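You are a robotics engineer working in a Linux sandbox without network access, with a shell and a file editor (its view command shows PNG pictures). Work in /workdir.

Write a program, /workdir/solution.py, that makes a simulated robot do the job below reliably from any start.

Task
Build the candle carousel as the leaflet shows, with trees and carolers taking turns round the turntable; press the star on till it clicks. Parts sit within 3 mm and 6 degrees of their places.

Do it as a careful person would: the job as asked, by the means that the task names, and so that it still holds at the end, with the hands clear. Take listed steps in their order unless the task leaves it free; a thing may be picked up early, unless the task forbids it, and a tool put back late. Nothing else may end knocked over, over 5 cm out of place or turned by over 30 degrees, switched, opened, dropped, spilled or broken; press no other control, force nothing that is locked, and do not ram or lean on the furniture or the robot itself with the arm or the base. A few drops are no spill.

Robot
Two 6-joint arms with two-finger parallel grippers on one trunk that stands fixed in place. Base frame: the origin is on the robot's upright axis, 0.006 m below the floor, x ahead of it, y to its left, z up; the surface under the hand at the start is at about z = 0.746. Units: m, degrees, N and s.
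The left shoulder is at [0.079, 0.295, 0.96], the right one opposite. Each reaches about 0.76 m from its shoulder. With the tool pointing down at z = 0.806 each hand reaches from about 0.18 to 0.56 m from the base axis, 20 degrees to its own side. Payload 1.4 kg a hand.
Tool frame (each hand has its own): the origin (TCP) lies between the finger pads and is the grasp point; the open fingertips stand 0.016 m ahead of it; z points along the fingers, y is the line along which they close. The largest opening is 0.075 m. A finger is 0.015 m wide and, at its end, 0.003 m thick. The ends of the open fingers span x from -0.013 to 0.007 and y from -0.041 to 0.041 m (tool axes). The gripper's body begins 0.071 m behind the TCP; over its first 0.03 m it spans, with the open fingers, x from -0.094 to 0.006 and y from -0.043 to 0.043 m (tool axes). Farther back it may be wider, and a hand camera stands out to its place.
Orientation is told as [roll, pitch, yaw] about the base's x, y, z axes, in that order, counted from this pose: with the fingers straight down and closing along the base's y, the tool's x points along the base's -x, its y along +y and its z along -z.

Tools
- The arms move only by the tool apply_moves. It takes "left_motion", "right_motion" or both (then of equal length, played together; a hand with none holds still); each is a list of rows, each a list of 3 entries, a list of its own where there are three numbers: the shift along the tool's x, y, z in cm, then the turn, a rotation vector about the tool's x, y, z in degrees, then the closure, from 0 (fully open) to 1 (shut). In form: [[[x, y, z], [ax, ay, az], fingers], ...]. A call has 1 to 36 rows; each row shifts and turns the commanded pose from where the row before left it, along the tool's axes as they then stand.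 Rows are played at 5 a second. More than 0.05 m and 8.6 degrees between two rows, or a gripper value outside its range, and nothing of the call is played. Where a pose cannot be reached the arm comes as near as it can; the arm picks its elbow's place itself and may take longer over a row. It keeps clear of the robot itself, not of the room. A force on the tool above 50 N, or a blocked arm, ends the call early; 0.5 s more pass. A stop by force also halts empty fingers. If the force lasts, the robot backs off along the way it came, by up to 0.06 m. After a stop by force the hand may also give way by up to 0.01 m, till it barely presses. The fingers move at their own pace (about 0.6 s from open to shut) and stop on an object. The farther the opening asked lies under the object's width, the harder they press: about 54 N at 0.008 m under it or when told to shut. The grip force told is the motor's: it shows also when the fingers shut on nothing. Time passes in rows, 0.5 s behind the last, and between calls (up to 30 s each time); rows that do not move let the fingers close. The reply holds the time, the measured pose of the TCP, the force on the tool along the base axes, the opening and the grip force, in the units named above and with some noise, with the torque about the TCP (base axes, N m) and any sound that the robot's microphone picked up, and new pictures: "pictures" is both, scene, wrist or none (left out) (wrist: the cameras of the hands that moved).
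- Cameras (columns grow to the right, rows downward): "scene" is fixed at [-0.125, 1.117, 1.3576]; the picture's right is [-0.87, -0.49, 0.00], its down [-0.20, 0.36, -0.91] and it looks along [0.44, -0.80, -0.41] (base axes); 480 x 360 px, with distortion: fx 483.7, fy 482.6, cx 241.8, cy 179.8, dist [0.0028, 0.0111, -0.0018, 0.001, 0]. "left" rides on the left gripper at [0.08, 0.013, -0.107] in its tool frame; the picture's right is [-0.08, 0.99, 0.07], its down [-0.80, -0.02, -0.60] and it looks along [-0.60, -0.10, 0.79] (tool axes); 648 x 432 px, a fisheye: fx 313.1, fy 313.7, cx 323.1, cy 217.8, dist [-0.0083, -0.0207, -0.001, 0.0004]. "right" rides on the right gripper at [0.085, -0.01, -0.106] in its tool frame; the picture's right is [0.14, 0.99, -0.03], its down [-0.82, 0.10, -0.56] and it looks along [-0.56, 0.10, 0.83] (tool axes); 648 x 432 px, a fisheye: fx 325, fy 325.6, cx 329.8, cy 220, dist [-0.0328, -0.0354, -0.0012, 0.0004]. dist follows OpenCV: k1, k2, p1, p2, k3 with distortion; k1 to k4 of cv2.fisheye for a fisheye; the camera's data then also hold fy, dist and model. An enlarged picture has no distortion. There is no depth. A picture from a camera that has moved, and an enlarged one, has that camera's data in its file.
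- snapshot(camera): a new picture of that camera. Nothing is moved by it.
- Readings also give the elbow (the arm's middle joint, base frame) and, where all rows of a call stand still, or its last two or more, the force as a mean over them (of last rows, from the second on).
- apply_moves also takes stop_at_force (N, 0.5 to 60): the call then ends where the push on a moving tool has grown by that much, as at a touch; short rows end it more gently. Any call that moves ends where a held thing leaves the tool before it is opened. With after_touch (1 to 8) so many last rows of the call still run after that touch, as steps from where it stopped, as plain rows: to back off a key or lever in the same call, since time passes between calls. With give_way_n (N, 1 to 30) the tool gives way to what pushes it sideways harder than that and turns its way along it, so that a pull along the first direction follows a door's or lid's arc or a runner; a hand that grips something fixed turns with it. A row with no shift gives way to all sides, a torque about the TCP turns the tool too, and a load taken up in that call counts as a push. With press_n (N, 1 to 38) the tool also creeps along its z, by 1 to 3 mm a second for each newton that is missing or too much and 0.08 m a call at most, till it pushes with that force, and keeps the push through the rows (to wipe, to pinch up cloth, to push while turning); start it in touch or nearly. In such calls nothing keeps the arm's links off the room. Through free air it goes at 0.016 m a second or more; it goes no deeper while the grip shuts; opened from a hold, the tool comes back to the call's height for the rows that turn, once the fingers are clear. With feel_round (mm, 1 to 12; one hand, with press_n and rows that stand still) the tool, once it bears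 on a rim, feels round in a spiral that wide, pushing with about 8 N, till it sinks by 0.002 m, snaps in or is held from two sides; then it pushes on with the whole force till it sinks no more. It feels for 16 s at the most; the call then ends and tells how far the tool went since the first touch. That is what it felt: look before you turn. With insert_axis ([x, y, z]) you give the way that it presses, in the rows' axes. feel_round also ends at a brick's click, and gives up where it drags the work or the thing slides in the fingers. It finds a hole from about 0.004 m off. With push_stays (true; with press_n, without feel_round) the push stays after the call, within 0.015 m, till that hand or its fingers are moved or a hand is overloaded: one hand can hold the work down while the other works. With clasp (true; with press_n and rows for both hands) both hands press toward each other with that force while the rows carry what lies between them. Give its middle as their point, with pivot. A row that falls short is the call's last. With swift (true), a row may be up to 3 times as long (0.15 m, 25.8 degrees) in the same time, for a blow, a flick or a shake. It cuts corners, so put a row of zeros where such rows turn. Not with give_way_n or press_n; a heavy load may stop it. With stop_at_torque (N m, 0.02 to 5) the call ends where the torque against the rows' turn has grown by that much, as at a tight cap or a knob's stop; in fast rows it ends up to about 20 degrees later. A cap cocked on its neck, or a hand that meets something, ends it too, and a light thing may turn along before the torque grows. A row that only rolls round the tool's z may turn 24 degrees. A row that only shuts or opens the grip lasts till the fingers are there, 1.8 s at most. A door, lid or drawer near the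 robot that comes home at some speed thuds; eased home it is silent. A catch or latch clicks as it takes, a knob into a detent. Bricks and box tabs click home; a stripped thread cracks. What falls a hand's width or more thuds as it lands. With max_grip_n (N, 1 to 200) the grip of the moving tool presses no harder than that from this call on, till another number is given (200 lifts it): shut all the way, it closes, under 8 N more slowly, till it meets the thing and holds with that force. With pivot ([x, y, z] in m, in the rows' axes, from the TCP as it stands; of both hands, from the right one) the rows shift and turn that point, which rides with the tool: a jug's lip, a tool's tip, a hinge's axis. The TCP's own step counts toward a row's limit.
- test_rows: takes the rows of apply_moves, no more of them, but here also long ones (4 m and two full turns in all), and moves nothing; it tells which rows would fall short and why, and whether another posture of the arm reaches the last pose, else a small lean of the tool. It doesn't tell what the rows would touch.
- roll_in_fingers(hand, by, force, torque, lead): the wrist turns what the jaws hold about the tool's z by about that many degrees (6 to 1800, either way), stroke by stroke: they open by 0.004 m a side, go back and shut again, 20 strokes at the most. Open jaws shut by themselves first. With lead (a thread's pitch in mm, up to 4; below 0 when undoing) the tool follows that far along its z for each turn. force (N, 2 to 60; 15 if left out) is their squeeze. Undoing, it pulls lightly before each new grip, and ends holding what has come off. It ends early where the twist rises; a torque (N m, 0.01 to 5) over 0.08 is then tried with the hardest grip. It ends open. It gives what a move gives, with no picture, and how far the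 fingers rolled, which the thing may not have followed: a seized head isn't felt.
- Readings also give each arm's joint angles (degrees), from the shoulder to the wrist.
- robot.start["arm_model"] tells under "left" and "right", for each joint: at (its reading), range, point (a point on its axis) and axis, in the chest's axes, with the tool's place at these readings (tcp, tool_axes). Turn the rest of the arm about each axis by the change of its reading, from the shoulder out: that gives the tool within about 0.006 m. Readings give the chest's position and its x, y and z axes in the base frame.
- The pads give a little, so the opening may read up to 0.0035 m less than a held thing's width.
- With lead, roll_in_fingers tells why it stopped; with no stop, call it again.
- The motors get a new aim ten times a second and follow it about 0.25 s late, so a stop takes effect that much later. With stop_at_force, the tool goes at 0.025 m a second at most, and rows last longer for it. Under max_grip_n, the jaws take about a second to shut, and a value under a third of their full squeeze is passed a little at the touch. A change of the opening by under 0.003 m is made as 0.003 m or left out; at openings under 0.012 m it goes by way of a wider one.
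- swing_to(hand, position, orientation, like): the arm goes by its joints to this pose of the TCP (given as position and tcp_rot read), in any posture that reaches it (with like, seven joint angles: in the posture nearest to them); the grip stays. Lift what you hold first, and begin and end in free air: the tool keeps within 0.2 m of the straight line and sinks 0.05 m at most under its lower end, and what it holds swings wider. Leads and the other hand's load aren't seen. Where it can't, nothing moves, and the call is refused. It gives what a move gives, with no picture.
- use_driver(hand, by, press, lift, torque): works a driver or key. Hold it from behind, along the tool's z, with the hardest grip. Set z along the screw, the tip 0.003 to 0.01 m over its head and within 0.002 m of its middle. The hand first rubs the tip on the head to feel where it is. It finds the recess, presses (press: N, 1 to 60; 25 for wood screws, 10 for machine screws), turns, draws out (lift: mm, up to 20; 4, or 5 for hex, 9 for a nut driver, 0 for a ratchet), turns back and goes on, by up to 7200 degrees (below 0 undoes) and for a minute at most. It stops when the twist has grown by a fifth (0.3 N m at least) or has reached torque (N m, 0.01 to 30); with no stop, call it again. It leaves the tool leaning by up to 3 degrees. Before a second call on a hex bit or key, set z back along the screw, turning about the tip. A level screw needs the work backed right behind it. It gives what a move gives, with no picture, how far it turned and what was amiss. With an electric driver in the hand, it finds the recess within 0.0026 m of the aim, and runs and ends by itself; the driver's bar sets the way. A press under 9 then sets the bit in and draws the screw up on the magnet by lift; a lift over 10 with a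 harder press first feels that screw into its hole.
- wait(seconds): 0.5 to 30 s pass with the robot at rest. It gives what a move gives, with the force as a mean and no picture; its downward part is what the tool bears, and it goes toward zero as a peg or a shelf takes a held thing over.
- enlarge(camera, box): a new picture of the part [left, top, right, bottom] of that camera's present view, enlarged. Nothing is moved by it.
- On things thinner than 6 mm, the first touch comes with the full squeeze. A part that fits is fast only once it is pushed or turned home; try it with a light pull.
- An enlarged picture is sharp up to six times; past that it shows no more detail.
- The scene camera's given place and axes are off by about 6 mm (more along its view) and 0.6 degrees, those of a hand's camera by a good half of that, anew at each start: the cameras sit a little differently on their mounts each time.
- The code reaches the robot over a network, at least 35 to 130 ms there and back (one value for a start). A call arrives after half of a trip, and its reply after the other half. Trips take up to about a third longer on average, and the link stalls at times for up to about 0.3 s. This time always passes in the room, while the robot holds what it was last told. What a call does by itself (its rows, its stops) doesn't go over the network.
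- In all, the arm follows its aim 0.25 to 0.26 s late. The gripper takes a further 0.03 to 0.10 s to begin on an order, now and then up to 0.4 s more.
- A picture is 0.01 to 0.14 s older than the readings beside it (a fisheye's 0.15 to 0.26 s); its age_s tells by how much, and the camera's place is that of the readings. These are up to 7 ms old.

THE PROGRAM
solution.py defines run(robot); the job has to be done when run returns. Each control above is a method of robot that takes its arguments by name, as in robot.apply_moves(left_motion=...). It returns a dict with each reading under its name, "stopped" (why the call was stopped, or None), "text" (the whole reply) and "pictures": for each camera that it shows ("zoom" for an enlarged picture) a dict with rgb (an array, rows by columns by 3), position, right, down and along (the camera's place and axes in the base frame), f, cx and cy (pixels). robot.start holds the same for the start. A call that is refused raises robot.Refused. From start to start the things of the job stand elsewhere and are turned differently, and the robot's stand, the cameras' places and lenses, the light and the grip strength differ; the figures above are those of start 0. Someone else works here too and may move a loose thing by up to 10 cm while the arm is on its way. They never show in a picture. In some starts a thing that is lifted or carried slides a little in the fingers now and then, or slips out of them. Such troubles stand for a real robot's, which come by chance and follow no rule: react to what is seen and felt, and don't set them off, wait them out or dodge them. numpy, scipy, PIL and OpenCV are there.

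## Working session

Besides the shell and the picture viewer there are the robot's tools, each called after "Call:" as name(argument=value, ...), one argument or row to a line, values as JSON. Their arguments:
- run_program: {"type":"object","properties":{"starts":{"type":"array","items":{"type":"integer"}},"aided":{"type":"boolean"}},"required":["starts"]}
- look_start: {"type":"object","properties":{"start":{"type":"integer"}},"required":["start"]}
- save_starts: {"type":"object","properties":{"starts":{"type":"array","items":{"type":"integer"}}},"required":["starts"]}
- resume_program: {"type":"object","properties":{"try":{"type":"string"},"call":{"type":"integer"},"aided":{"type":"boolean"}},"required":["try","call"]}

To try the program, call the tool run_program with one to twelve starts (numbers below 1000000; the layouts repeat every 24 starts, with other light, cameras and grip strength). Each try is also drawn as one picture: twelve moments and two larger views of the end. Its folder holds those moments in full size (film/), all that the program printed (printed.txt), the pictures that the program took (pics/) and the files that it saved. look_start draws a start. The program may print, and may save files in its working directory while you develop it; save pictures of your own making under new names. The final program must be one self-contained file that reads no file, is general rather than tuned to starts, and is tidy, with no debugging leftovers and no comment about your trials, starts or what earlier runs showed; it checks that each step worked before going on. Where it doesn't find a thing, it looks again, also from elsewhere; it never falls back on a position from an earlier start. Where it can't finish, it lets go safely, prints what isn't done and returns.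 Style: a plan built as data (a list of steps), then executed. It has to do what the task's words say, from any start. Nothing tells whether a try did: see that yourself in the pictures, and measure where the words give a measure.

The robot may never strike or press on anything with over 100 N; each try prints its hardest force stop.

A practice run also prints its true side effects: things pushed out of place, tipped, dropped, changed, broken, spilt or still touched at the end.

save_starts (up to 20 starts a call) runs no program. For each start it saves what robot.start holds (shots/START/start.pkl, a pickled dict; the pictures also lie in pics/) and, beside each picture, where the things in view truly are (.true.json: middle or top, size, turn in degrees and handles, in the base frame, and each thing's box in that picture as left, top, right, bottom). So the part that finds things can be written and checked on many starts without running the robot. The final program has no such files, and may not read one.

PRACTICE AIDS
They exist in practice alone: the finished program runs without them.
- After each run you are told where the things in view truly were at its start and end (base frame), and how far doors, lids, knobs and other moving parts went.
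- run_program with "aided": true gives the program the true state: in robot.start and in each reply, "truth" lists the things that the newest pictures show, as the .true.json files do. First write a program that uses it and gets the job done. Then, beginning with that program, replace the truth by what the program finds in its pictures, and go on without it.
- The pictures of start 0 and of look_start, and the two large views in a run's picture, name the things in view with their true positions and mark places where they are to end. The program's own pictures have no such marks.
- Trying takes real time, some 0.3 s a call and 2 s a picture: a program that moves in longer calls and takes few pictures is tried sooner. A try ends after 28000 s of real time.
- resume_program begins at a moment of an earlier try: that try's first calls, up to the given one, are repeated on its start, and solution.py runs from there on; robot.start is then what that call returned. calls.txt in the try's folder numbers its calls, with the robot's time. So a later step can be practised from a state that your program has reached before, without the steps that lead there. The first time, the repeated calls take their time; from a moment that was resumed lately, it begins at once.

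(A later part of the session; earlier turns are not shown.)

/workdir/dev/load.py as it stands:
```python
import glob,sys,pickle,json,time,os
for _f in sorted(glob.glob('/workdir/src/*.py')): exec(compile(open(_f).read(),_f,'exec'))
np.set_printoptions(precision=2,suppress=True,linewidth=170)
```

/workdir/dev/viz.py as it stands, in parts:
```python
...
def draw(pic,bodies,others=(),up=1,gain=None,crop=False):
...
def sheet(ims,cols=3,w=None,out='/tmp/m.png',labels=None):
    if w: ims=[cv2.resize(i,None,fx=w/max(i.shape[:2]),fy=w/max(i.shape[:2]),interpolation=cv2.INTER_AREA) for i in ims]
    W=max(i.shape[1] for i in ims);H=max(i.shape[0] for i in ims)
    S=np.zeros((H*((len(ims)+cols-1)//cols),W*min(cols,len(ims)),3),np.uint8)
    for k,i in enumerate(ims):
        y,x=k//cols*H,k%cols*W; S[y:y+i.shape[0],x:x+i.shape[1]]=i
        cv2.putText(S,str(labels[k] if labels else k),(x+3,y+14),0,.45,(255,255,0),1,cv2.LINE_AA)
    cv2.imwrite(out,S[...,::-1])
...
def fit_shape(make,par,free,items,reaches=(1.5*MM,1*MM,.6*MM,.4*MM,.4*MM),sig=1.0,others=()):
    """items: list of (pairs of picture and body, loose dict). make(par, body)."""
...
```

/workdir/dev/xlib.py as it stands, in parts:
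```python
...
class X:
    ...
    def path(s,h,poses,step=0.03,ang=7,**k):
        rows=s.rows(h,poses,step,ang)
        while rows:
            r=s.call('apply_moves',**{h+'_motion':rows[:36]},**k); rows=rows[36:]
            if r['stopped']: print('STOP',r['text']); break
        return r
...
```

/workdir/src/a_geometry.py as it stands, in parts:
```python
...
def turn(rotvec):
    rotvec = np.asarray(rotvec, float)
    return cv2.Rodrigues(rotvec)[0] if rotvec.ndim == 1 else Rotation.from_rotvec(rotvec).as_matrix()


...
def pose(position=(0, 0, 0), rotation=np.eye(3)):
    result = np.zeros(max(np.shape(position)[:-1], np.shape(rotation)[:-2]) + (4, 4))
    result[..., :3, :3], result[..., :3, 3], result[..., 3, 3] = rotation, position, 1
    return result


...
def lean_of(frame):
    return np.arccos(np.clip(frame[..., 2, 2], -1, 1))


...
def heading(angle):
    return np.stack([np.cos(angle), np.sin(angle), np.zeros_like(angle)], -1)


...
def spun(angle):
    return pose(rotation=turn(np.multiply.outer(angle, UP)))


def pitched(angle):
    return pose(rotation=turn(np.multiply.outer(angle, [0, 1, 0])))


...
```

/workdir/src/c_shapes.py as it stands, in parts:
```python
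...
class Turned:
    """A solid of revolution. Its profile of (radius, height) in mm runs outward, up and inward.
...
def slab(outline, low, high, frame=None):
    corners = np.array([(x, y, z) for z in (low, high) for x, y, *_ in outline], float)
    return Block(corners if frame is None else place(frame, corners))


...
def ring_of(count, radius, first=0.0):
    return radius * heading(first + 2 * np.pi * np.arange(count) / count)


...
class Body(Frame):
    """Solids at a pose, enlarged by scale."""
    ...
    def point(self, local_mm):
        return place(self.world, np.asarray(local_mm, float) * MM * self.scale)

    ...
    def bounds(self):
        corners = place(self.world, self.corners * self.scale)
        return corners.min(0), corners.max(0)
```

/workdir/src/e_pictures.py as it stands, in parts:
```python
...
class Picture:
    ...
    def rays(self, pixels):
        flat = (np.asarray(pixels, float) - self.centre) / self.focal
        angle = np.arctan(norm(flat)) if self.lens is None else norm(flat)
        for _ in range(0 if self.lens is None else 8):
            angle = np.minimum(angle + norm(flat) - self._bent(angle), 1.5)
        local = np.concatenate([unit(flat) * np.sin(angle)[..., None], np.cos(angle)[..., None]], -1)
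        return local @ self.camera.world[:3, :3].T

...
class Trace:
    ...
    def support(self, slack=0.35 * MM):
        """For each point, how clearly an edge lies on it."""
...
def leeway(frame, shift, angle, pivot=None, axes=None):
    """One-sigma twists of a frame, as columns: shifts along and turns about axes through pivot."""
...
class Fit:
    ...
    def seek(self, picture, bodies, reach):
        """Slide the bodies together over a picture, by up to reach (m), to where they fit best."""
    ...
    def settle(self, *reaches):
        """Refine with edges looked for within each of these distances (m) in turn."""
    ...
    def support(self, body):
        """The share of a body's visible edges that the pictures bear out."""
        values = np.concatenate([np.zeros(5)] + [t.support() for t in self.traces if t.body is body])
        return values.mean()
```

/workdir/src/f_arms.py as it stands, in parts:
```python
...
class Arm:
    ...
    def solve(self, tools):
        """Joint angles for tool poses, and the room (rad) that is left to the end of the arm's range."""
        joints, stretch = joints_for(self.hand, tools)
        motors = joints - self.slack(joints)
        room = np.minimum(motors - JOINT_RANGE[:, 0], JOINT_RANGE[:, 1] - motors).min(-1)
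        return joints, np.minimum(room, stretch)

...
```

View /tmp/m.png

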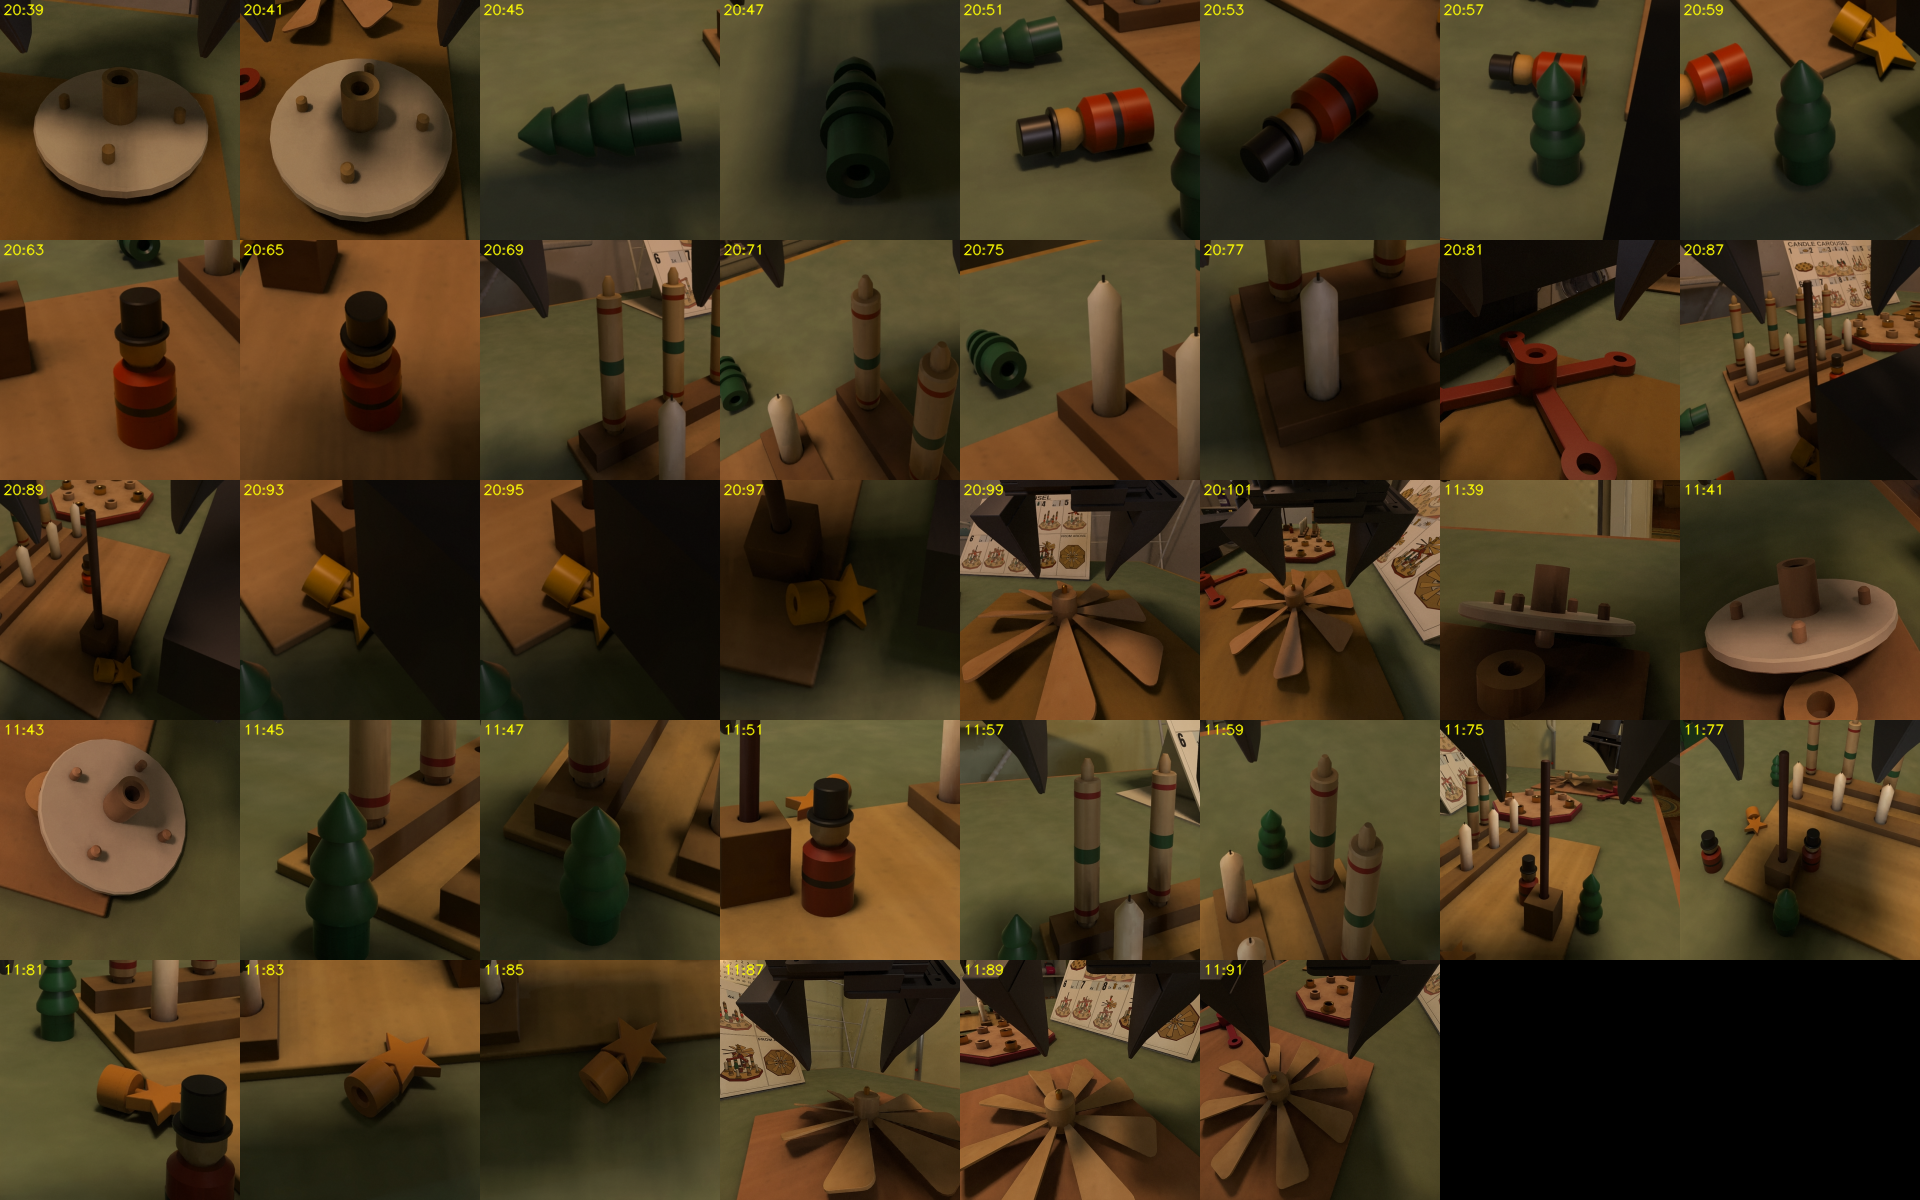

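```bash
cd /workdir/dev && cat > shapes.py <<'E'
from viz import *
D=pickle.load(open('close.pkl','rb'))
def blades(z,pitch,w0,w1,r1,r2,w2,t,r0=12):
    return [slab([(r0,-w0),(r0,w0),(r1,-w1),(r1,w1),(r2,-w2),(r2,w2)],-t,t,spun(k*45*DEG)@pose((0,0,z),turn([pitch*DEG,0,0]))) for k in range(8)]
def points(z,R,r,t):
    return [slab([(0,0),(R,0),r*heading(36*DEG),r*heading(-36*DEG)],-t,t,pose((0,0,z))@pitched(-90*DEG)@spun(k*72*DEG)) for k in range(5)]
S=dict(
tree=("[Turned([(hi,8,0),(hi,hc),(hm,0),(r0,0),(r0,z1),(r1,z1),(r1,z1+e),(n1,z2),(r2,z2),(r2,z2+e),(n2,z3),(r3,z3),(r3,z3+e),(rt,H),(0,H)])]",dict(hi=3.8,hc=1.5,hm=5,r0=9.5,z1=14,r1=12,e=2,n1=7,z2=29,r2=10,n2=5,z3=42,r3=7,rt=.6,H=55)),
caroler=("[Turned([(3.8,8,0),(3.8,1.5),(5,0),(r0,0),(r0,b0),(r0,b1),(r0,z1),(n,z2),(rh,z2+f1,0),(rh,z2+f2,0),(n2,z3),(rb,z3),(rb,z4),(rt,z4),(rt,H),(0,H)])]",dict(r0=10.3,b0=11,b1=14,z1=23,n=6,z2=26,rh=7.3,f1=3,f2=7,n2=6.5,z3=36,rb=8.5,z4=38,rt=6.2,H=50)),
pillar=("[Turned([(0,0),(rt-1.2,0),(rt,1.5),(rt,z0),(r-c,z0),(r,z0+c2),(r,a0),(r,a1),(r,g0),(r,g1),(r,b0),(r,b1),(r,z1-c2),(r-c,z1),(rp,z1),(rp,z2),(re,H),(0,H)])]",dict(rt=5.8,z0=14.4,r=8.2,c=1.2,c2=1.5,a0=19,a1=22.5,g0=59,g1=68,b0=104,b1=107.5,z1=114,rp=4,z2=122,re=1.8,H=127.5)),
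candle=("[Turned([(0,0),(r-1,0),(r,1.5),(r,z1),(rt,z2),(.55,z2,0),(.55,H),(0,H)])]",dict(r=7,z1=58,rt=1.5,z2=66,H=69)),
spindle=("[Turned([(0,0),(r-1,0),(r,1.5),(r,H-1.5),(r-c,H),(0,H)])]",dict(r=4,c=1,H=155)),
turntable=("[Turned([(0,0),(rs-1,0),(rs,1.5),(rs,z0),(R,z0),(R,z1-c2),(R-c,z1),(rh,z1),(rh,H),(hm,H),(hi,H-hc),(hi,z1,0)])]+[Turned([(rp,z1),(rp,zp-pc),(pt,zp),(0,zp)],at) for at in ring_of(4,PR)]",dict(rs=5,z0=14,R=47,z1=20,c=1,c2=1,rh=9,H=42,hm=6.5,hi=4.4,hc=2,rp=3.2,zp=28,pc=1.5,pt=2,PR=33)),
cross=("[Turned([(rh,0),(rh,H),(hm,H),(hi,H-hc),(hi,0,0)])]+[Turned([(ei,0,0),(re,0),(re,t),(ei,t),(ei,0,0)],at) for at in ring_of(4,ER,45*DEG)]+[box((8,60),(-w,w),(0,ta),spun((45+90*k)*DEG)) for k in range(4)]",dict(rh=12.5,H=24,hm=6,hi=4.5,hc=2,ei=4.6,re=11,t=7,ta=6.9,w=6,ER=68)),
fan=("[Turned([(0,0),(rh,0),(rh,zh-c2),(rh-c,zh),(rp,zh),(rp,H-pc),(pt,H),(0,H)])]+blades(z,pitch,w0,w1,r1,r2,w2,t)",dict(rh=12.5,zh=36,c=1.3,c2=1.5,rp=2.6,H=45,pc=1.5,pt=1.3,z=16,pitch=25,w0=3.5,w1=14.5,r1=84,r2=88,w2=11,t=1)),
star=("[Turned([(hi,9,0),(hi,hc),(hm,0),(r,0),(r,h),(0,h)])]+points(z,R,ri,t)",dict(hi=3,hc=1.5,hm=4.5,r=9,h=15,z=28,R=17,ri=8,t=3)),
)
def maker(n):
    code=compile(S[n][0],n,'eval'); return lambda p,b=None: eval(code,{**globals(),**p})
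def upright(run,name,k=0):
    d=D[run]; T0=d['truth'][0]; t=[t for t in d['truth'] if name in t['name']][k]
    return pose(np.array(t['centre'][:2]+t['foot_top_z'][:1])+d['base'][:3,3]-(T0['centre'][:2]+T0['foot_top_z'][:1]))@spun(t['yaw']*DEG)
def tri(run,obs):
    A=np.zeros((3,3));b=np.zeros(3)
    for i,px in obs:
        p=D[run]['P'][i]; r=p.rays(647-np.array(px)%240*2.7); M=np.eye(3)-np.outer(r,r); A+=M;b+=M@p.camera.position
    return np.linalg.solve(A,b)
def best(n,run,idx,poses,ang=.3,reach=12,screens=()):
    d=D[run]; ps=[d['P'][i] for i in idx]; b=Body(None,maker(n)(S[n][1]),d['scale']); out=[]
    for W in poses:
        b.world=W; lo={b:leeway(b,4*MM,np.array([ang,ang,4])*DEG,b.point([0,0,20]))}
        F=Fit(ps,[b],lo).seek(ps[0],[b],reach*MM).seek(ps[1],[b],6*MM).settle(4*MM,3*MM,2*MM,1.5*MM); out.append((sum(t.support(.8*MM).mean() for t in F.traces),b.world))
    b.world=max(out,key=lambda o:o[0])[1]
    lo={b:leeway(b,2*MM,np.array([ang,ang,4])*DEG,b.point([0,0,20]))}
    for p in ps: lo[p.camera]=leeway(p.camera,.7*MM,.15*DEG); p.screens+=[Body(None,[s],b.scale,parent=b) for s in screens]
    return [(p,b) for p in ps],lo
def go(n,items,fixed=(),reaches=(2,1.5,1,1,.6,.6,.4,.3)):
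    print(n,end=': '); par=fit_shape(maker(n),S[n][1],[k for k in S[n][1] if k not in fixed],items,reaches=np.array(reaches)*MM,sig=1.5)
    ims=[draw(p,[b],gain=2.2,crop=True)[::-1,::-1] for pairs,_ in items for p,b in pairs[:2]]
    print('  z',[round((pairs[0][1].bounds()[0][2]-[d for d in D.values() if d['scale']==pairs[0][1].scale][0]['table'])*1000,1).item() for pairs,_ in items],'lean',[round(lean_of(pairs[0][1].world)/DEG,1).item() for pairs,_ in items])
    for pairs,_ in items:
        for p,b in pairs: p.cache={}
    return ims
def lying(c,h,lean=90,yaws=range(0,360,30)): return [pose(c)@spun(a*DEG)@pitched(lean*DEG)@pose([0,0,-h*MM]) for a in yaws]
E
cat > /tmp/c.py <<'E'
import sys; sys.path.insert(0,'/workdir/dev')
from shapes import *
ims=[]
ims+=go('tree',[best('tree','20',(45,47,49),lying(upright('20','tree')[:3,3]+[0,0,.018],28,96),5),best('tree','20',(59,57,61),[upright('20','tree',1)]),best('tree','11',(45,47,49),[upright('11','tree')])],['H'])[:5]
ims+=go('caroler',[best('caroler','20',(51,53,55),lying(upright('20','caroler')[:3,3]+[0,0,.015],26),5),best('caroler','20',(63,65,67),[upright('20','caroler',1)]),best('caroler','11',(51,53,55),[upright('11','caroler')])],['H'])[:5]
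rack=[box((-12,12),(-12,12),(-1,12))]
ims+=go('pillar',[best('pillar','20',(69,71,73),[upright('20','pillar')],screens=rack),best('pillar','11',(57,59,61),[upright('11','pillar')],screens=rack)],['H'])[:3]
ims+=go('candle',[best('candle','20',(75,77,79),[upright('20','candle')],screens=rack),best('candle','11',(63,65,67),[upright('11','candle')],screens=rack)],['H'])[::2]
sheet(ims,5,400)
E
time python /tmp/c.py
```

```text
tree: hi=3.53,hc=1.46,hm=4.94,r0=9.46,z1=16.00,r1=11.93,e=0.01,n1=7.15,z2=29.04,r2=10.45,n2=5.22,z3=42.06,r3=7.97,rt=1.07
  z [1.0, 2.8, -1.9] lean [95.7, 1.5, 0.2]
caroler: r0=10.55,b0=11.97,b1=14.79,z1=22.97,n=5.53,z2=26.52,rh=7.85,f1=3.46,f2=7.00?,n2=7.93,z3=36.09,rb=8.86,z4=38.09,rt=6.58
  z [1.3, 9.7, 4.7] lean [89.8, 0.1, 0.9]
pillar: rt=5.80?,z0=14.34?,r=8.46,c=1.02,c2=1.23,a0=18.25?,a1=23.35?,g0=60.47?,g1=69.98?,b0=103.42,b1=107.13,z1=114.49,rp=4.11,z2=122.11?,re=1.71
  z [7.3, 5.5] lean [1.0, 0.7]
candle: r=7.07,z1=58.96,rt=1.21,z2=67.23
  z [13.9, 6.9] lean [0.9, 0.3]
real	0m8.738s
user	0m11.564s
sys	0m0.188s
```

View /tmp/m.png

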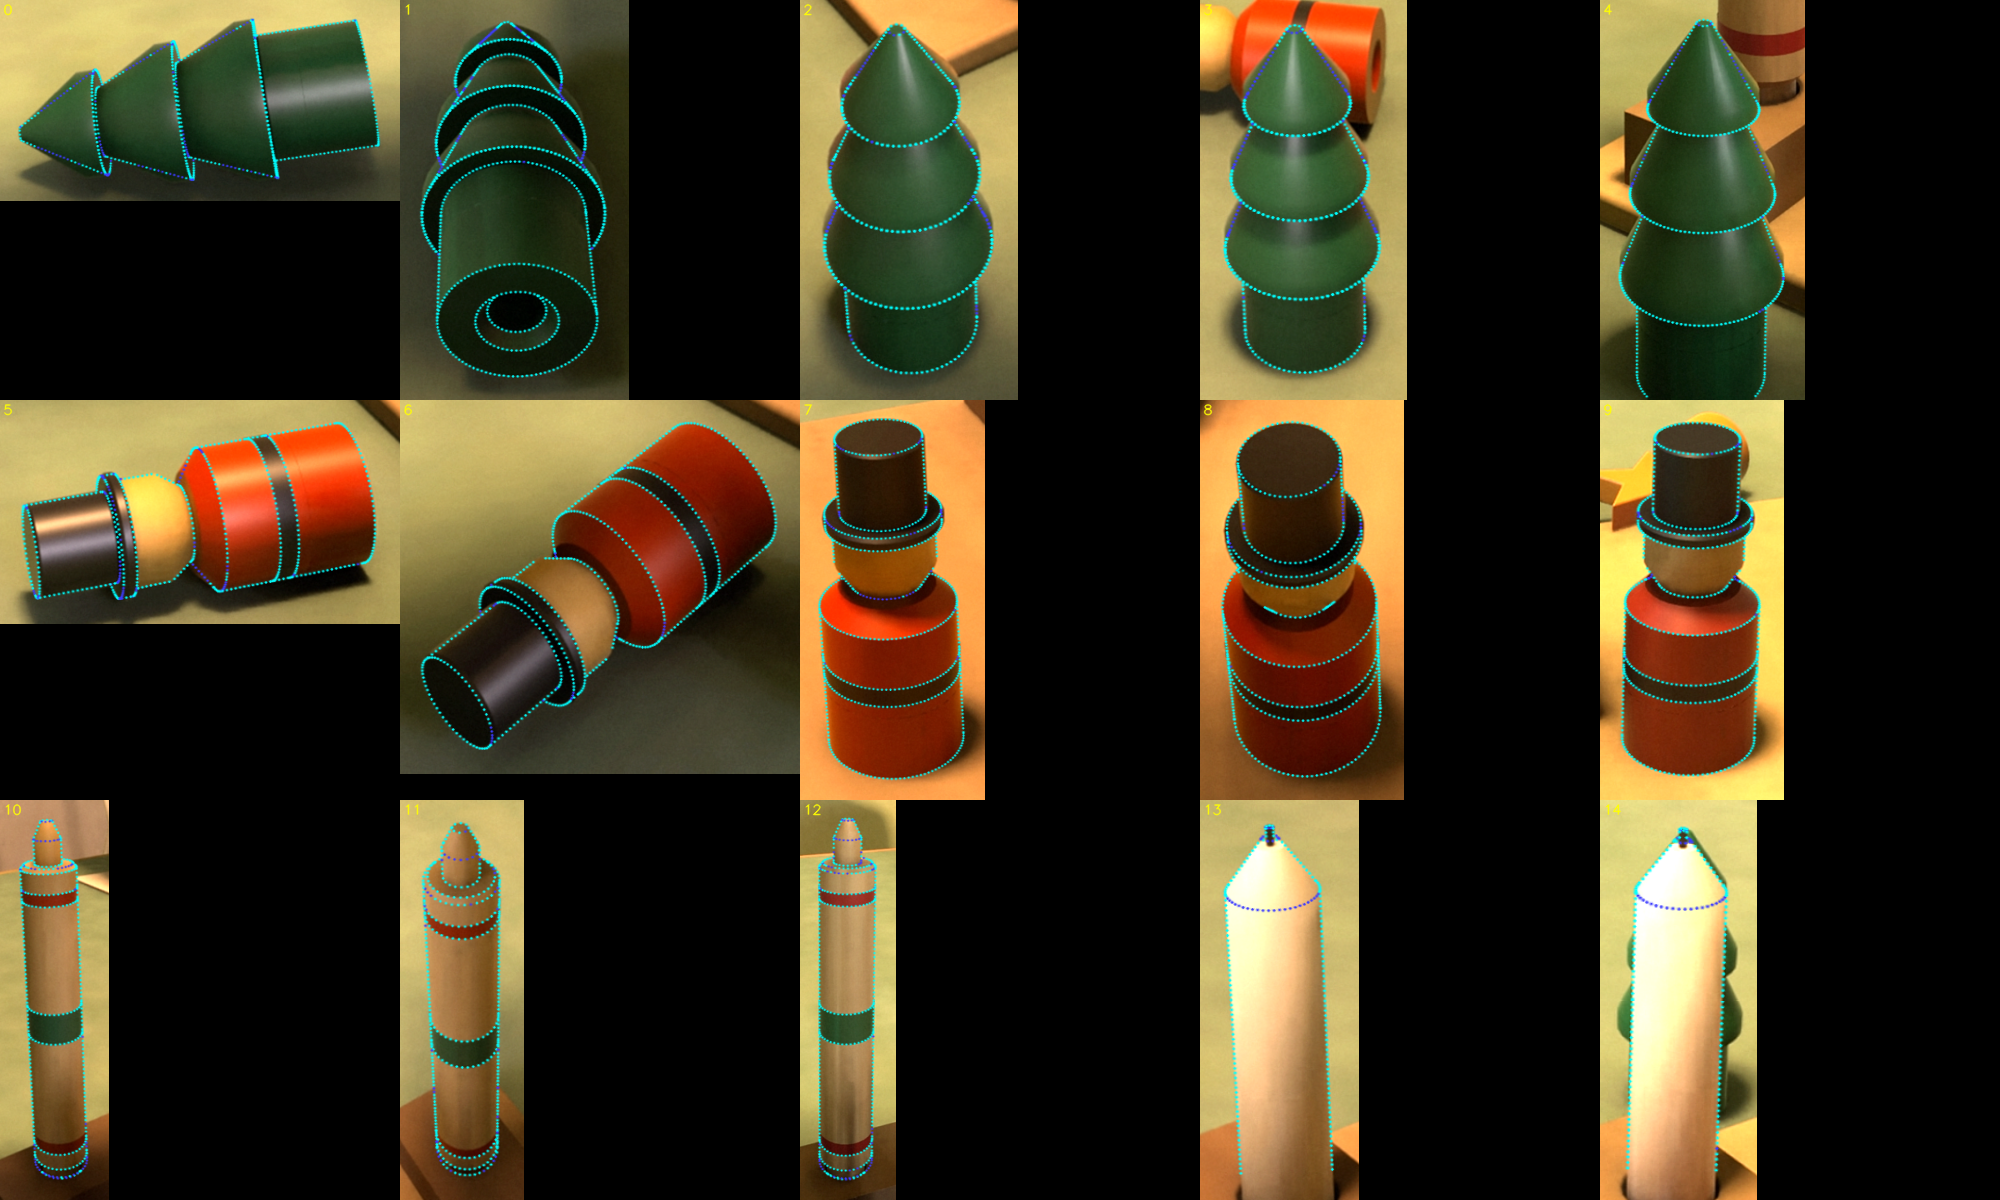

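```bash
cd /workdir && wc -l src/*.py dev/*.py && cat src/a_geometry.py src/b_arm.py src/c_shapes.py
```

```text
  114 src/a_geometry.py
   51 src/b_arm.py
  221 src/c_shapes.py
   47 src/d_kit.py
  263 src/e_pictures.py
  196 src/f_arms.py
   50 src/g_finding.py
   84 src/h_planning.py
  121 src/i_bench.py
   24 dev/f_base.py
   17 dev/f_base2.py
   29 dev/f_base3.py
   24 dev/f_fing.py
    8 dev/f_fing0.py
   13 dev/f_fric.py
   12 dev/f_hand.py
   27 dev/f_kin.py
   16 dev/f_lay.py
   15 dev/fake.py
   45 dev/harness.py
    3 dev/load.py
   14 dev/mont.py
    8 dev/plot.py
   44 dev/shapes.py
    9 dev/t_base.py
   22 dev/t_cal.py
   20 dev/t_cal2.py
   17 dev/truth.py
   85 dev/viz.py
   50 dev/xlib.py
 1649 total
import itertools
from dataclasses import dataclass
from functools import lru_cache

import cv2
import numpy as np
from scipy.optimize import least_squares
from scipy.sparse.csgraph import dijkstra
from scipy.spatial import ConvexHull
from scipy.spatial.distance import cdist
from scipy.spatial.transform import Rotation

MM = 0.001
DEG = np.pi / 180
UP = np.array([0.0, 0.0, 1.0])
HANDS = ("left", "right")
FINGERS_DOWN = np.diag([-1.0, 1.0, -1.0])


class Trouble(Exception):
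    """A step did not work."""


# ---------------------------------------------------------------- geometry

def unit(v):
    v = np.asarray(v, float)
    return v / (np.linalg.norm(v, axis=-1, keepdims=True) + 1e-12)


def norm(v):
    return np.linalg.norm(v, axis=-1)


def turn(rotvec):
    rotvec = np.asarray(rotvec, float)
    return cv2.Rodrigues(rotvec)[0] if rotvec.ndim == 1 else Rotation.from_rotvec(rotvec).as_matrix()


def turn_of(matrix):
    return Rotation.from_matrix(matrix).as_rotvec()


def turn_onto(a, b):
    """The shortest rotation that takes direction a to direction b."""
    axis = np.cross(a, b)
    return turn(unit(axis) * np.arctan2(norm(axis), np.dot(a, b)))


def pose(position=(0, 0, 0), rotation=np.eye(3)):
    result = np.zeros(max(np.shape(position)[:-1], np.shape(rotation)[:-2]) + (4, 4))
    result[..., :3, :3], result[..., :3, 3], result[..., 3, 3] = rotation, position, 1
    return result


def inverse(frame):
    return np.linalg.inv(frame)


def place(frame, points):
    origin = frame[:3, 3] if frame.ndim == 2 else frame[..., None, :3, 3]
    return np.asarray(points, float) @ frame[..., :3, :3].swapaxes(-1, -2) + origin


def shifted(frame, shift):
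    return pose(frame[..., :3, 3] + shift, frame[..., :3, :3])


def nudged(frame, twist):
    """The frame shifted by twist[:3] and turned about its own origin by twist[3:]."""
    return pose(frame[:3, 3] + twist[:3], turn(twist[3:]) @ frame[:3, :3])


def twist_between(a, b):
    return np.r_[b[:3, 3] - a[:3, 3], turn_of(b[:3, :3] @ a[:3, :3].T)]


def lean_of(frame):
    return np.arccos(np.clip(frame[..., 2, 2], -1, 1))


def yaw_of(frame):
    level = turn_onto(frame[:3, 2], UP) @ frame[:3, 0]
    return np.arctan2(level[1], level[0])


def heading(angle):
    return np.stack([np.cos(angle), np.sin(angle), np.zeros_like(angle)], -1)


def wrap(angle, period=2 * np.pi):
    return (angle + period / 2) % period - period / 2


def spun(angle):
    return pose(rotation=turn(np.multiply.outer(angle, UP)))


def pitched(angle):
    return pose(rotation=turn(np.multiply.outer(angle, [0, 1, 0])))


def hand_pose(position, yaw, tilt):
    """The tool with its fingers leaning by tilt from straight down, toward the heading yaw."""
    return pose(position) @ spun(yaw) @ pitched(-tilt) @ pose(rotation=FINGERS_DOWN)


def grid(*values):
    """All combinations of the values, as one array for each."""
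    return [a.ravel() for a in np.meshgrid(*values, indexing="ij")]


def ramp(value, zero, one):
    return np.clip((value - zero) / (one - zero), 0, 1)


# ---------------------------------------------------------------- arm kinematics

SHOULDER = {"left": np.array([0.06, 0.3, 0.96]), "right": np.array([0.06, -0.3, 0.96])}
JOINT_AXES = np.eye(3)[[2, 1, 1, 1, 0, 2]]
LINKS = np.array([[20, 0, 0], [0, 0, 264], [245, 0, 60], [0, 0, -74], [0, 0, 0], [-44, 0, -166.3]]) * MM
JOINT_RANGE = np.array([[-148, 148], [-88, 118], [-88, 85], [-178, -2], [-88, 88], [-118, 118]]) * DEG


def forward(hand, joints):
    """The six joint frames and, last, the tool's pose."""
    joints = np.asarray(joints, float)
    frame, frames = pose(SHOULDER[hand]), []
    for k, (axis, link) in enumerate(zip(JOINT_AXES, LINKS)):
        skew, angle = np.pad(np.cross(np.eye(3), axis), (0, 1)), joints[..., k, None, None]
        frames.append(frame @ (np.eye(4) + np.sin(angle) * skew + (1 - np.cos(angle)) * (skew @ skew)))
        frame = frames[-1] @ pose(link)
    return np.stack(frames + [frame @ pose(rotation=FINGERS_DOWN)], -3)


def tool_pose(hand, joints):
    return forward(hand, joints)[..., 6, :, :]


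def jacobian(hand, joints, point):
    """The twist at a point of the tool for a turn of each joint, as columns."""
    frames = forward(hand, joints)[:6]
    axes = np.einsum("jab,jb->ja", frames[:, :3, :3], JOINT_AXES)
    return np.c_[np.cross(axes, point - frames[:, :3, 3]), axes].T


def joints_for(hand, tools):
    """Elbow-up joint angles for tool poses, and a measure of how far the arm stays from full stretch."""
    axes = tools[..., :3, :3] @ FINGERS_DOWN
    wrist = tools[..., :3, 3] - axes @ LINKS[5] - SHOULDER[hand]
    swing = np.arctan2(wrist[..., 1], wrist[..., 0])
    out, side = heading(swing), heading(swing + np.pi / 2)
    back = axes[..., 2]
    pitch = np.arctan2((back * out).sum(-1), back[..., 2])
    roll = -np.arcsin(np.clip((back * side).sum(-1), -1, 1))
    ahead = out * np.cos(pitch)[..., None] - UP * np.sin(pitch)[..., None]
    spin = np.arctan2(-(ahead * axes[..., 1]).sum(-1), (ahead * axes[..., 0]).sum(-1))
    far = norm(wrist[..., :2]) - LINKS[0, 0] - LINKS[3, 2] * np.sin(pitch)
    high = wrist[..., 2] - LINKS[3, 2] * np.cos(pitch)
    upper, fore = norm(LINKS[1]), norm(LINKS[2])
    cosine = (far ** 2 + high ** 2 - upper ** 2 - fore ** 2) / (2 * upper * fore)
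    bend = np.arccos(np.clip(cosine, -1, 1))
    lift = np.arctan2(far, high) - np.arctan2(fore * np.sin(bend), upper + fore * np.cos(bend))
    elbow = bend - np.arctan2(LINKS[2, 0], LINKS[2, 2])
    return np.stack([swing, lift, elbow, pitch - lift - elbow, roll, spin], -1), (0.95 - cosine) * 2


# ---------------------------------------------------------------- shapes

SKIN = 0.03 * MM


def spaced(length, spacing):
    count = max(1, int(np.ceil(length / spacing)))
    return (np.arange(count) + 0.5) / count


def along_lines(starts, ends, spacing):
    """Evenly spaced points on line pieces, and the index of the piece that each lies on."""
    counts = np.maximum(1, np.ceil(norm(ends - starts) / spacing)).astype(int)
    index = np.repeat(np.arange(len(counts)), counts)
    share = (np.arange(len(index)) - (np.cumsum(counts) - counts)[index] + 0.5) / counts[index]
    return starts[index] + share[:, None] * (ends - starts)[index], index


class Turned:
    """A solid of revolution. Its profile of (radius, height) in mm runs outward, up and inward.

    A third entry of 0 marks a corner of the profile that shows no edge.
    """

    def __init__(self, profile, at=(0, 0, 0)):
        self.at = np.asarray(at, float) * MM
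        self.profile = np.array([row[:2] for row in profile], float) * MM
        self.rings = [i for i, row in enumerate(profile) if row[0] > 0 and len(row) == 2]
        step = np.diff(self.profile, axis=0)
        self.normals = unit(step[:, ::-1] * [1, -1])
        heights = self.profile[:, 1]
        self.middle = self.at + UP * (heights.max() + heights.min()) / 2
        self.extent = np.hypot(self.profile[:, 0].max(), np.ptp(heights) / 2)
        self.corners = self.at + np.concatenate([ring_of(16, radius) + UP * z for radius, z in self.profile])

    def outline(self, eye, spacing):
        """Points, directions and outward normals of the rings and of the outline seen from eye."""
        pieces = []
        for i in self.rings:
            radius, height = self.profile[i]
            angles = 2 * np.pi * spaced(2 * np.pi * radius, min(spacing, radius))
            lean = unit(self.normals[max(i - 1, 0):i + 1].sum(0))
            out = heading(angles)
            pieces.append((out * radius + UP * height, heading(angles + np.pi / 2), out * lean[0] + UP * lean[1]))
        eye = eye - self.at
        low, high, normals = self.profile[:-1], self.profile[1:], self.normals
        cosine = (low[:, 0] - normals[:, 1] * (eye[2] - low[:, 1]) / np.maximum(normals[:, 0], 1e-6))
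        cosine = cosine / (norm(eye[:2]) + 1e-9)
        grazed = np.flatnonzero((normals[:, 0] > 0.05) & (np.abs(cosine) < 1))
        for side in (-1, 1) if len(grazed) else ():
            out = heading(np.arctan2(eye[1], eye[0]) + side * np.arccos(cosine[grazed]))
            starts, ends, outward = (out * a[grazed, :1] + UP * a[grazed, 1:] for a in (low, high, normals))
            points, index = along_lines(starts, ends, spacing)
            pieces.append((points, unit(ends - starts)[index], outward[index]))
        points, directions, outward = (np.concatenate(a) for a in zip(*pieces))
        return points + self.at, directions, outward

    def hides(self, points, eye):
        start, way = (points - self.at)[:, None], (eye - points)[:, None]
        low, step = self.profile[:-1], np.diff(self.profile, axis=0)
        rise = np.where(np.abs(step[:, 1]) < 1e-6, 1e-6, step[:, 1])
        slope = step[:, 0] / rise
        radius, growth = low[:, 0] + slope * (start[..., 2] - low[:, 1]), slope * way[..., 2]
        a = (way[..., :2] ** 2).sum(-1) - growth ** 2 + 1e-15
        b = (start[..., :2] * way[..., :2]).sum(-1) - radius * growth
        square = b * b - a * ((start[..., :2] ** 2).sum(-1) - radius ** 2)
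        hidden = np.zeros(len(points), bool)
        for sign in (-1, 1):
            share = (-b + sign * np.sqrt(np.maximum(square, 0))) / a
            level = (start[..., 2] + share * way[..., 2] - low[:, 1]) / rise
            hidden |= ((square > 0) & (share > 0) & (share < 1) & (level >= 0) & (level <= 1)).any(1)
        return hidden

    def distance(self, points):
        """Distance from the solid with its holes filled; below zero inside it."""
        local = points - self.at
        radius, height = norm(local[:, :2])[:, None], local[:, 2:]
        outer = self.normals[:, 0] > 0.05
        low, high = self.profile[:-1][outer], self.profile[1:][outer]
        level = np.clip((height - low[:, 1]) / (high[:, 1] - low[:, 1]), 0, 1)
        aside = radius - (low[:, 0] + level * (high[:, 0] - low[:, 0]))
        beyond = np.maximum(low[:, 1] - height, height - high[:, 1])
        outside = np.hypot(np.maximum(aside, 0), np.maximum(beyond, 0))
        return np.where(outside > 0, outside, aside).min(1)


class Block:
    """The convex solid round some corners, given in mm."""

    def __init__(self, corners):
        self.corners = corners = np.asarray(corners, float) * MM
        hull = ConvexHull(corners)
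        self.planes = hull.equations[np.unique(hull.equations.round(6), axis=0, return_index=True)[1]]
        edges = {}
        for face, others in enumerate(hull.neighbors):
            for other in others:
                if hull.equations[face, :3] @ hull.equations[other, :3] < 0.97:
                    ends = tuple(sorted(set(hull.simplices[face]) & set(hull.simplices[other])))
                    edges[ends] = unit(hull.equations[face, :3] + hull.equations[other, :3])
        self.edges = corners[np.array(sorted(edges))]
        self.outward = np.array([edges[ends] for ends in sorted(edges)])
        self.middle = (corners.max(0) + corners.min(0)) / 2
        self.extent = norm(corners - self.middle).max()

    def outline(self, eye, spacing):
        points, index = along_lines(self.edges[:, 0], self.edges[:, 1], spacing)
        return points, unit(self.edges[:, 1] - self.edges[:, 0])[index], self.outward[index]

    def hides(self, points, eye):
        gap = points @ self.planes[:, :3].T + self.planes[:, 3]
        rate = (eye - points) @ self.planes[:, :3].T + 1e-15
        enter = np.where(rate < 0, -gap / rate, 0).max(1)
        leave = np.where(rate > 0, -gap / rate, 1).min(1)
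        return np.maximum(enter, 0) < np.minimum(leave, 1)

    def distance(self, points):
        return (points @ self.planes[:, :3].T + self.planes[:, 3]).max(1)


class Balls:
    """Balls that stand for something bulky; centres and radii in m."""

    def __init__(self, centres, radii):
        self.centres, self.radii = centres, radii
        self.corners = np.r_[centres - radii[:, None], centres + radii[:, None]]
        self.middle = centres.mean(0)
        self.extent = (norm(centres - self.middle) + radii).max()

    def hides(self, points, eye):
        way = self.centres - eye
        along = np.clip(unit(points - eye) @ way.T, 0, norm(points - eye)[:, None])
        beside = (way ** 2).sum(1) - 2 * along * (unit(points - eye) @ way.T) + along ** 2
        return (beside < self.radii ** 2).any(1)

    def distance(self, points):
        return (cdist(points, self.centres) - self.radii).min(1)


def slab(outline, low, high, frame=None):
    corners = np.array([(x, y, z) for z in (low, high) for x, y, *_ in outline], float)
    return Block(corners if frame is None else place(frame, corners))


def box(x, y, z, frame=None):
    return slab(list(itertools.product(x, y)), *z, frame)


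def ring_of(count, radius, first=0.0):
    return radius * heading(first + 2 * np.pi * np.arange(count) / count)


class Frame:
    """A pose that may ride on another one."""

    def __init__(self, local=None, parent=None):
        self.local, self.parent = pose() if local is None else local, parent

    @property
    def world(self):
        return self.local if self.parent is None else self.parent.world @ self.local

    @world.setter
    def world(self, value):
        self.local = value if self.parent is None else inverse(self.parent.world) @ value

    @property
    def position(self):
        return self.world[:3, 3]

    def ride_on(self, parent):
        world = self.world
        self.parent, self.world = parent, world

    def chain(self):
        return [self] + ([] if self.parent is None else self.parent.chain())


class Body(Frame):
    """Solids at a pose, enlarged by scale."""

    def __init__(self, kind, solids, scale=1.0, local=None, parent=None):
        super().__init__(local, parent)
        self.kind, self.solids, self.scale = kind, solids, scale
        self.corners = np.concatenate([solid.corners for solid in solids])

    def point(self, local_mm):
        return place(self.world, np.asarray(local_mm, float) * MM * self.scale)

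    def own(self, points):
        return place(inverse(self.world), points) / self.scale

    def outline(self, eye, spacing):
        eye, frame = self.own(eye), self.world
        pieces = [solid.outline(eye, spacing / self.scale) for solid in self.solids]
        points, directions, outward = (np.concatenate(a) for a in zip(*pieces))
        return place(frame, points * self.scale), directions @ frame[:3, :3].T, outward @ frame[:3, :3].T

    def hides(self, points, eye):
        points, eye = self.own(points), self.own(eye)
        rays, hidden = unit(points - eye), np.zeros(len(points), bool)
        for solid in self.solids:
            way = solid.middle - eye
            near = ~hidden & (way @ way - (rays @ way) ** 2 < (solid.extent + MM) ** 2)
            if near.any():
                hidden[near] = solid.hides(points[near], eye)
        return hidden

    def distance(self, points, limits):
        """Distances of points from the body, cut off at their limits."""
        points, result = self.own(points), limits.copy()
        for solid in self.solids:
            near = np.flatnonzero(((points - solid.middle) ** 2).sum(1) < (solid.extent + result / self.scale) ** 2)
            if len(near):
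                result[near] = np.minimum(result[near], solid.distance(points[near]) * self.scale)
        return result

    def bounds(self):
        corners = place(self.world, self.corners * self.scale)
        return corners.min(0), corners.max(0)
```

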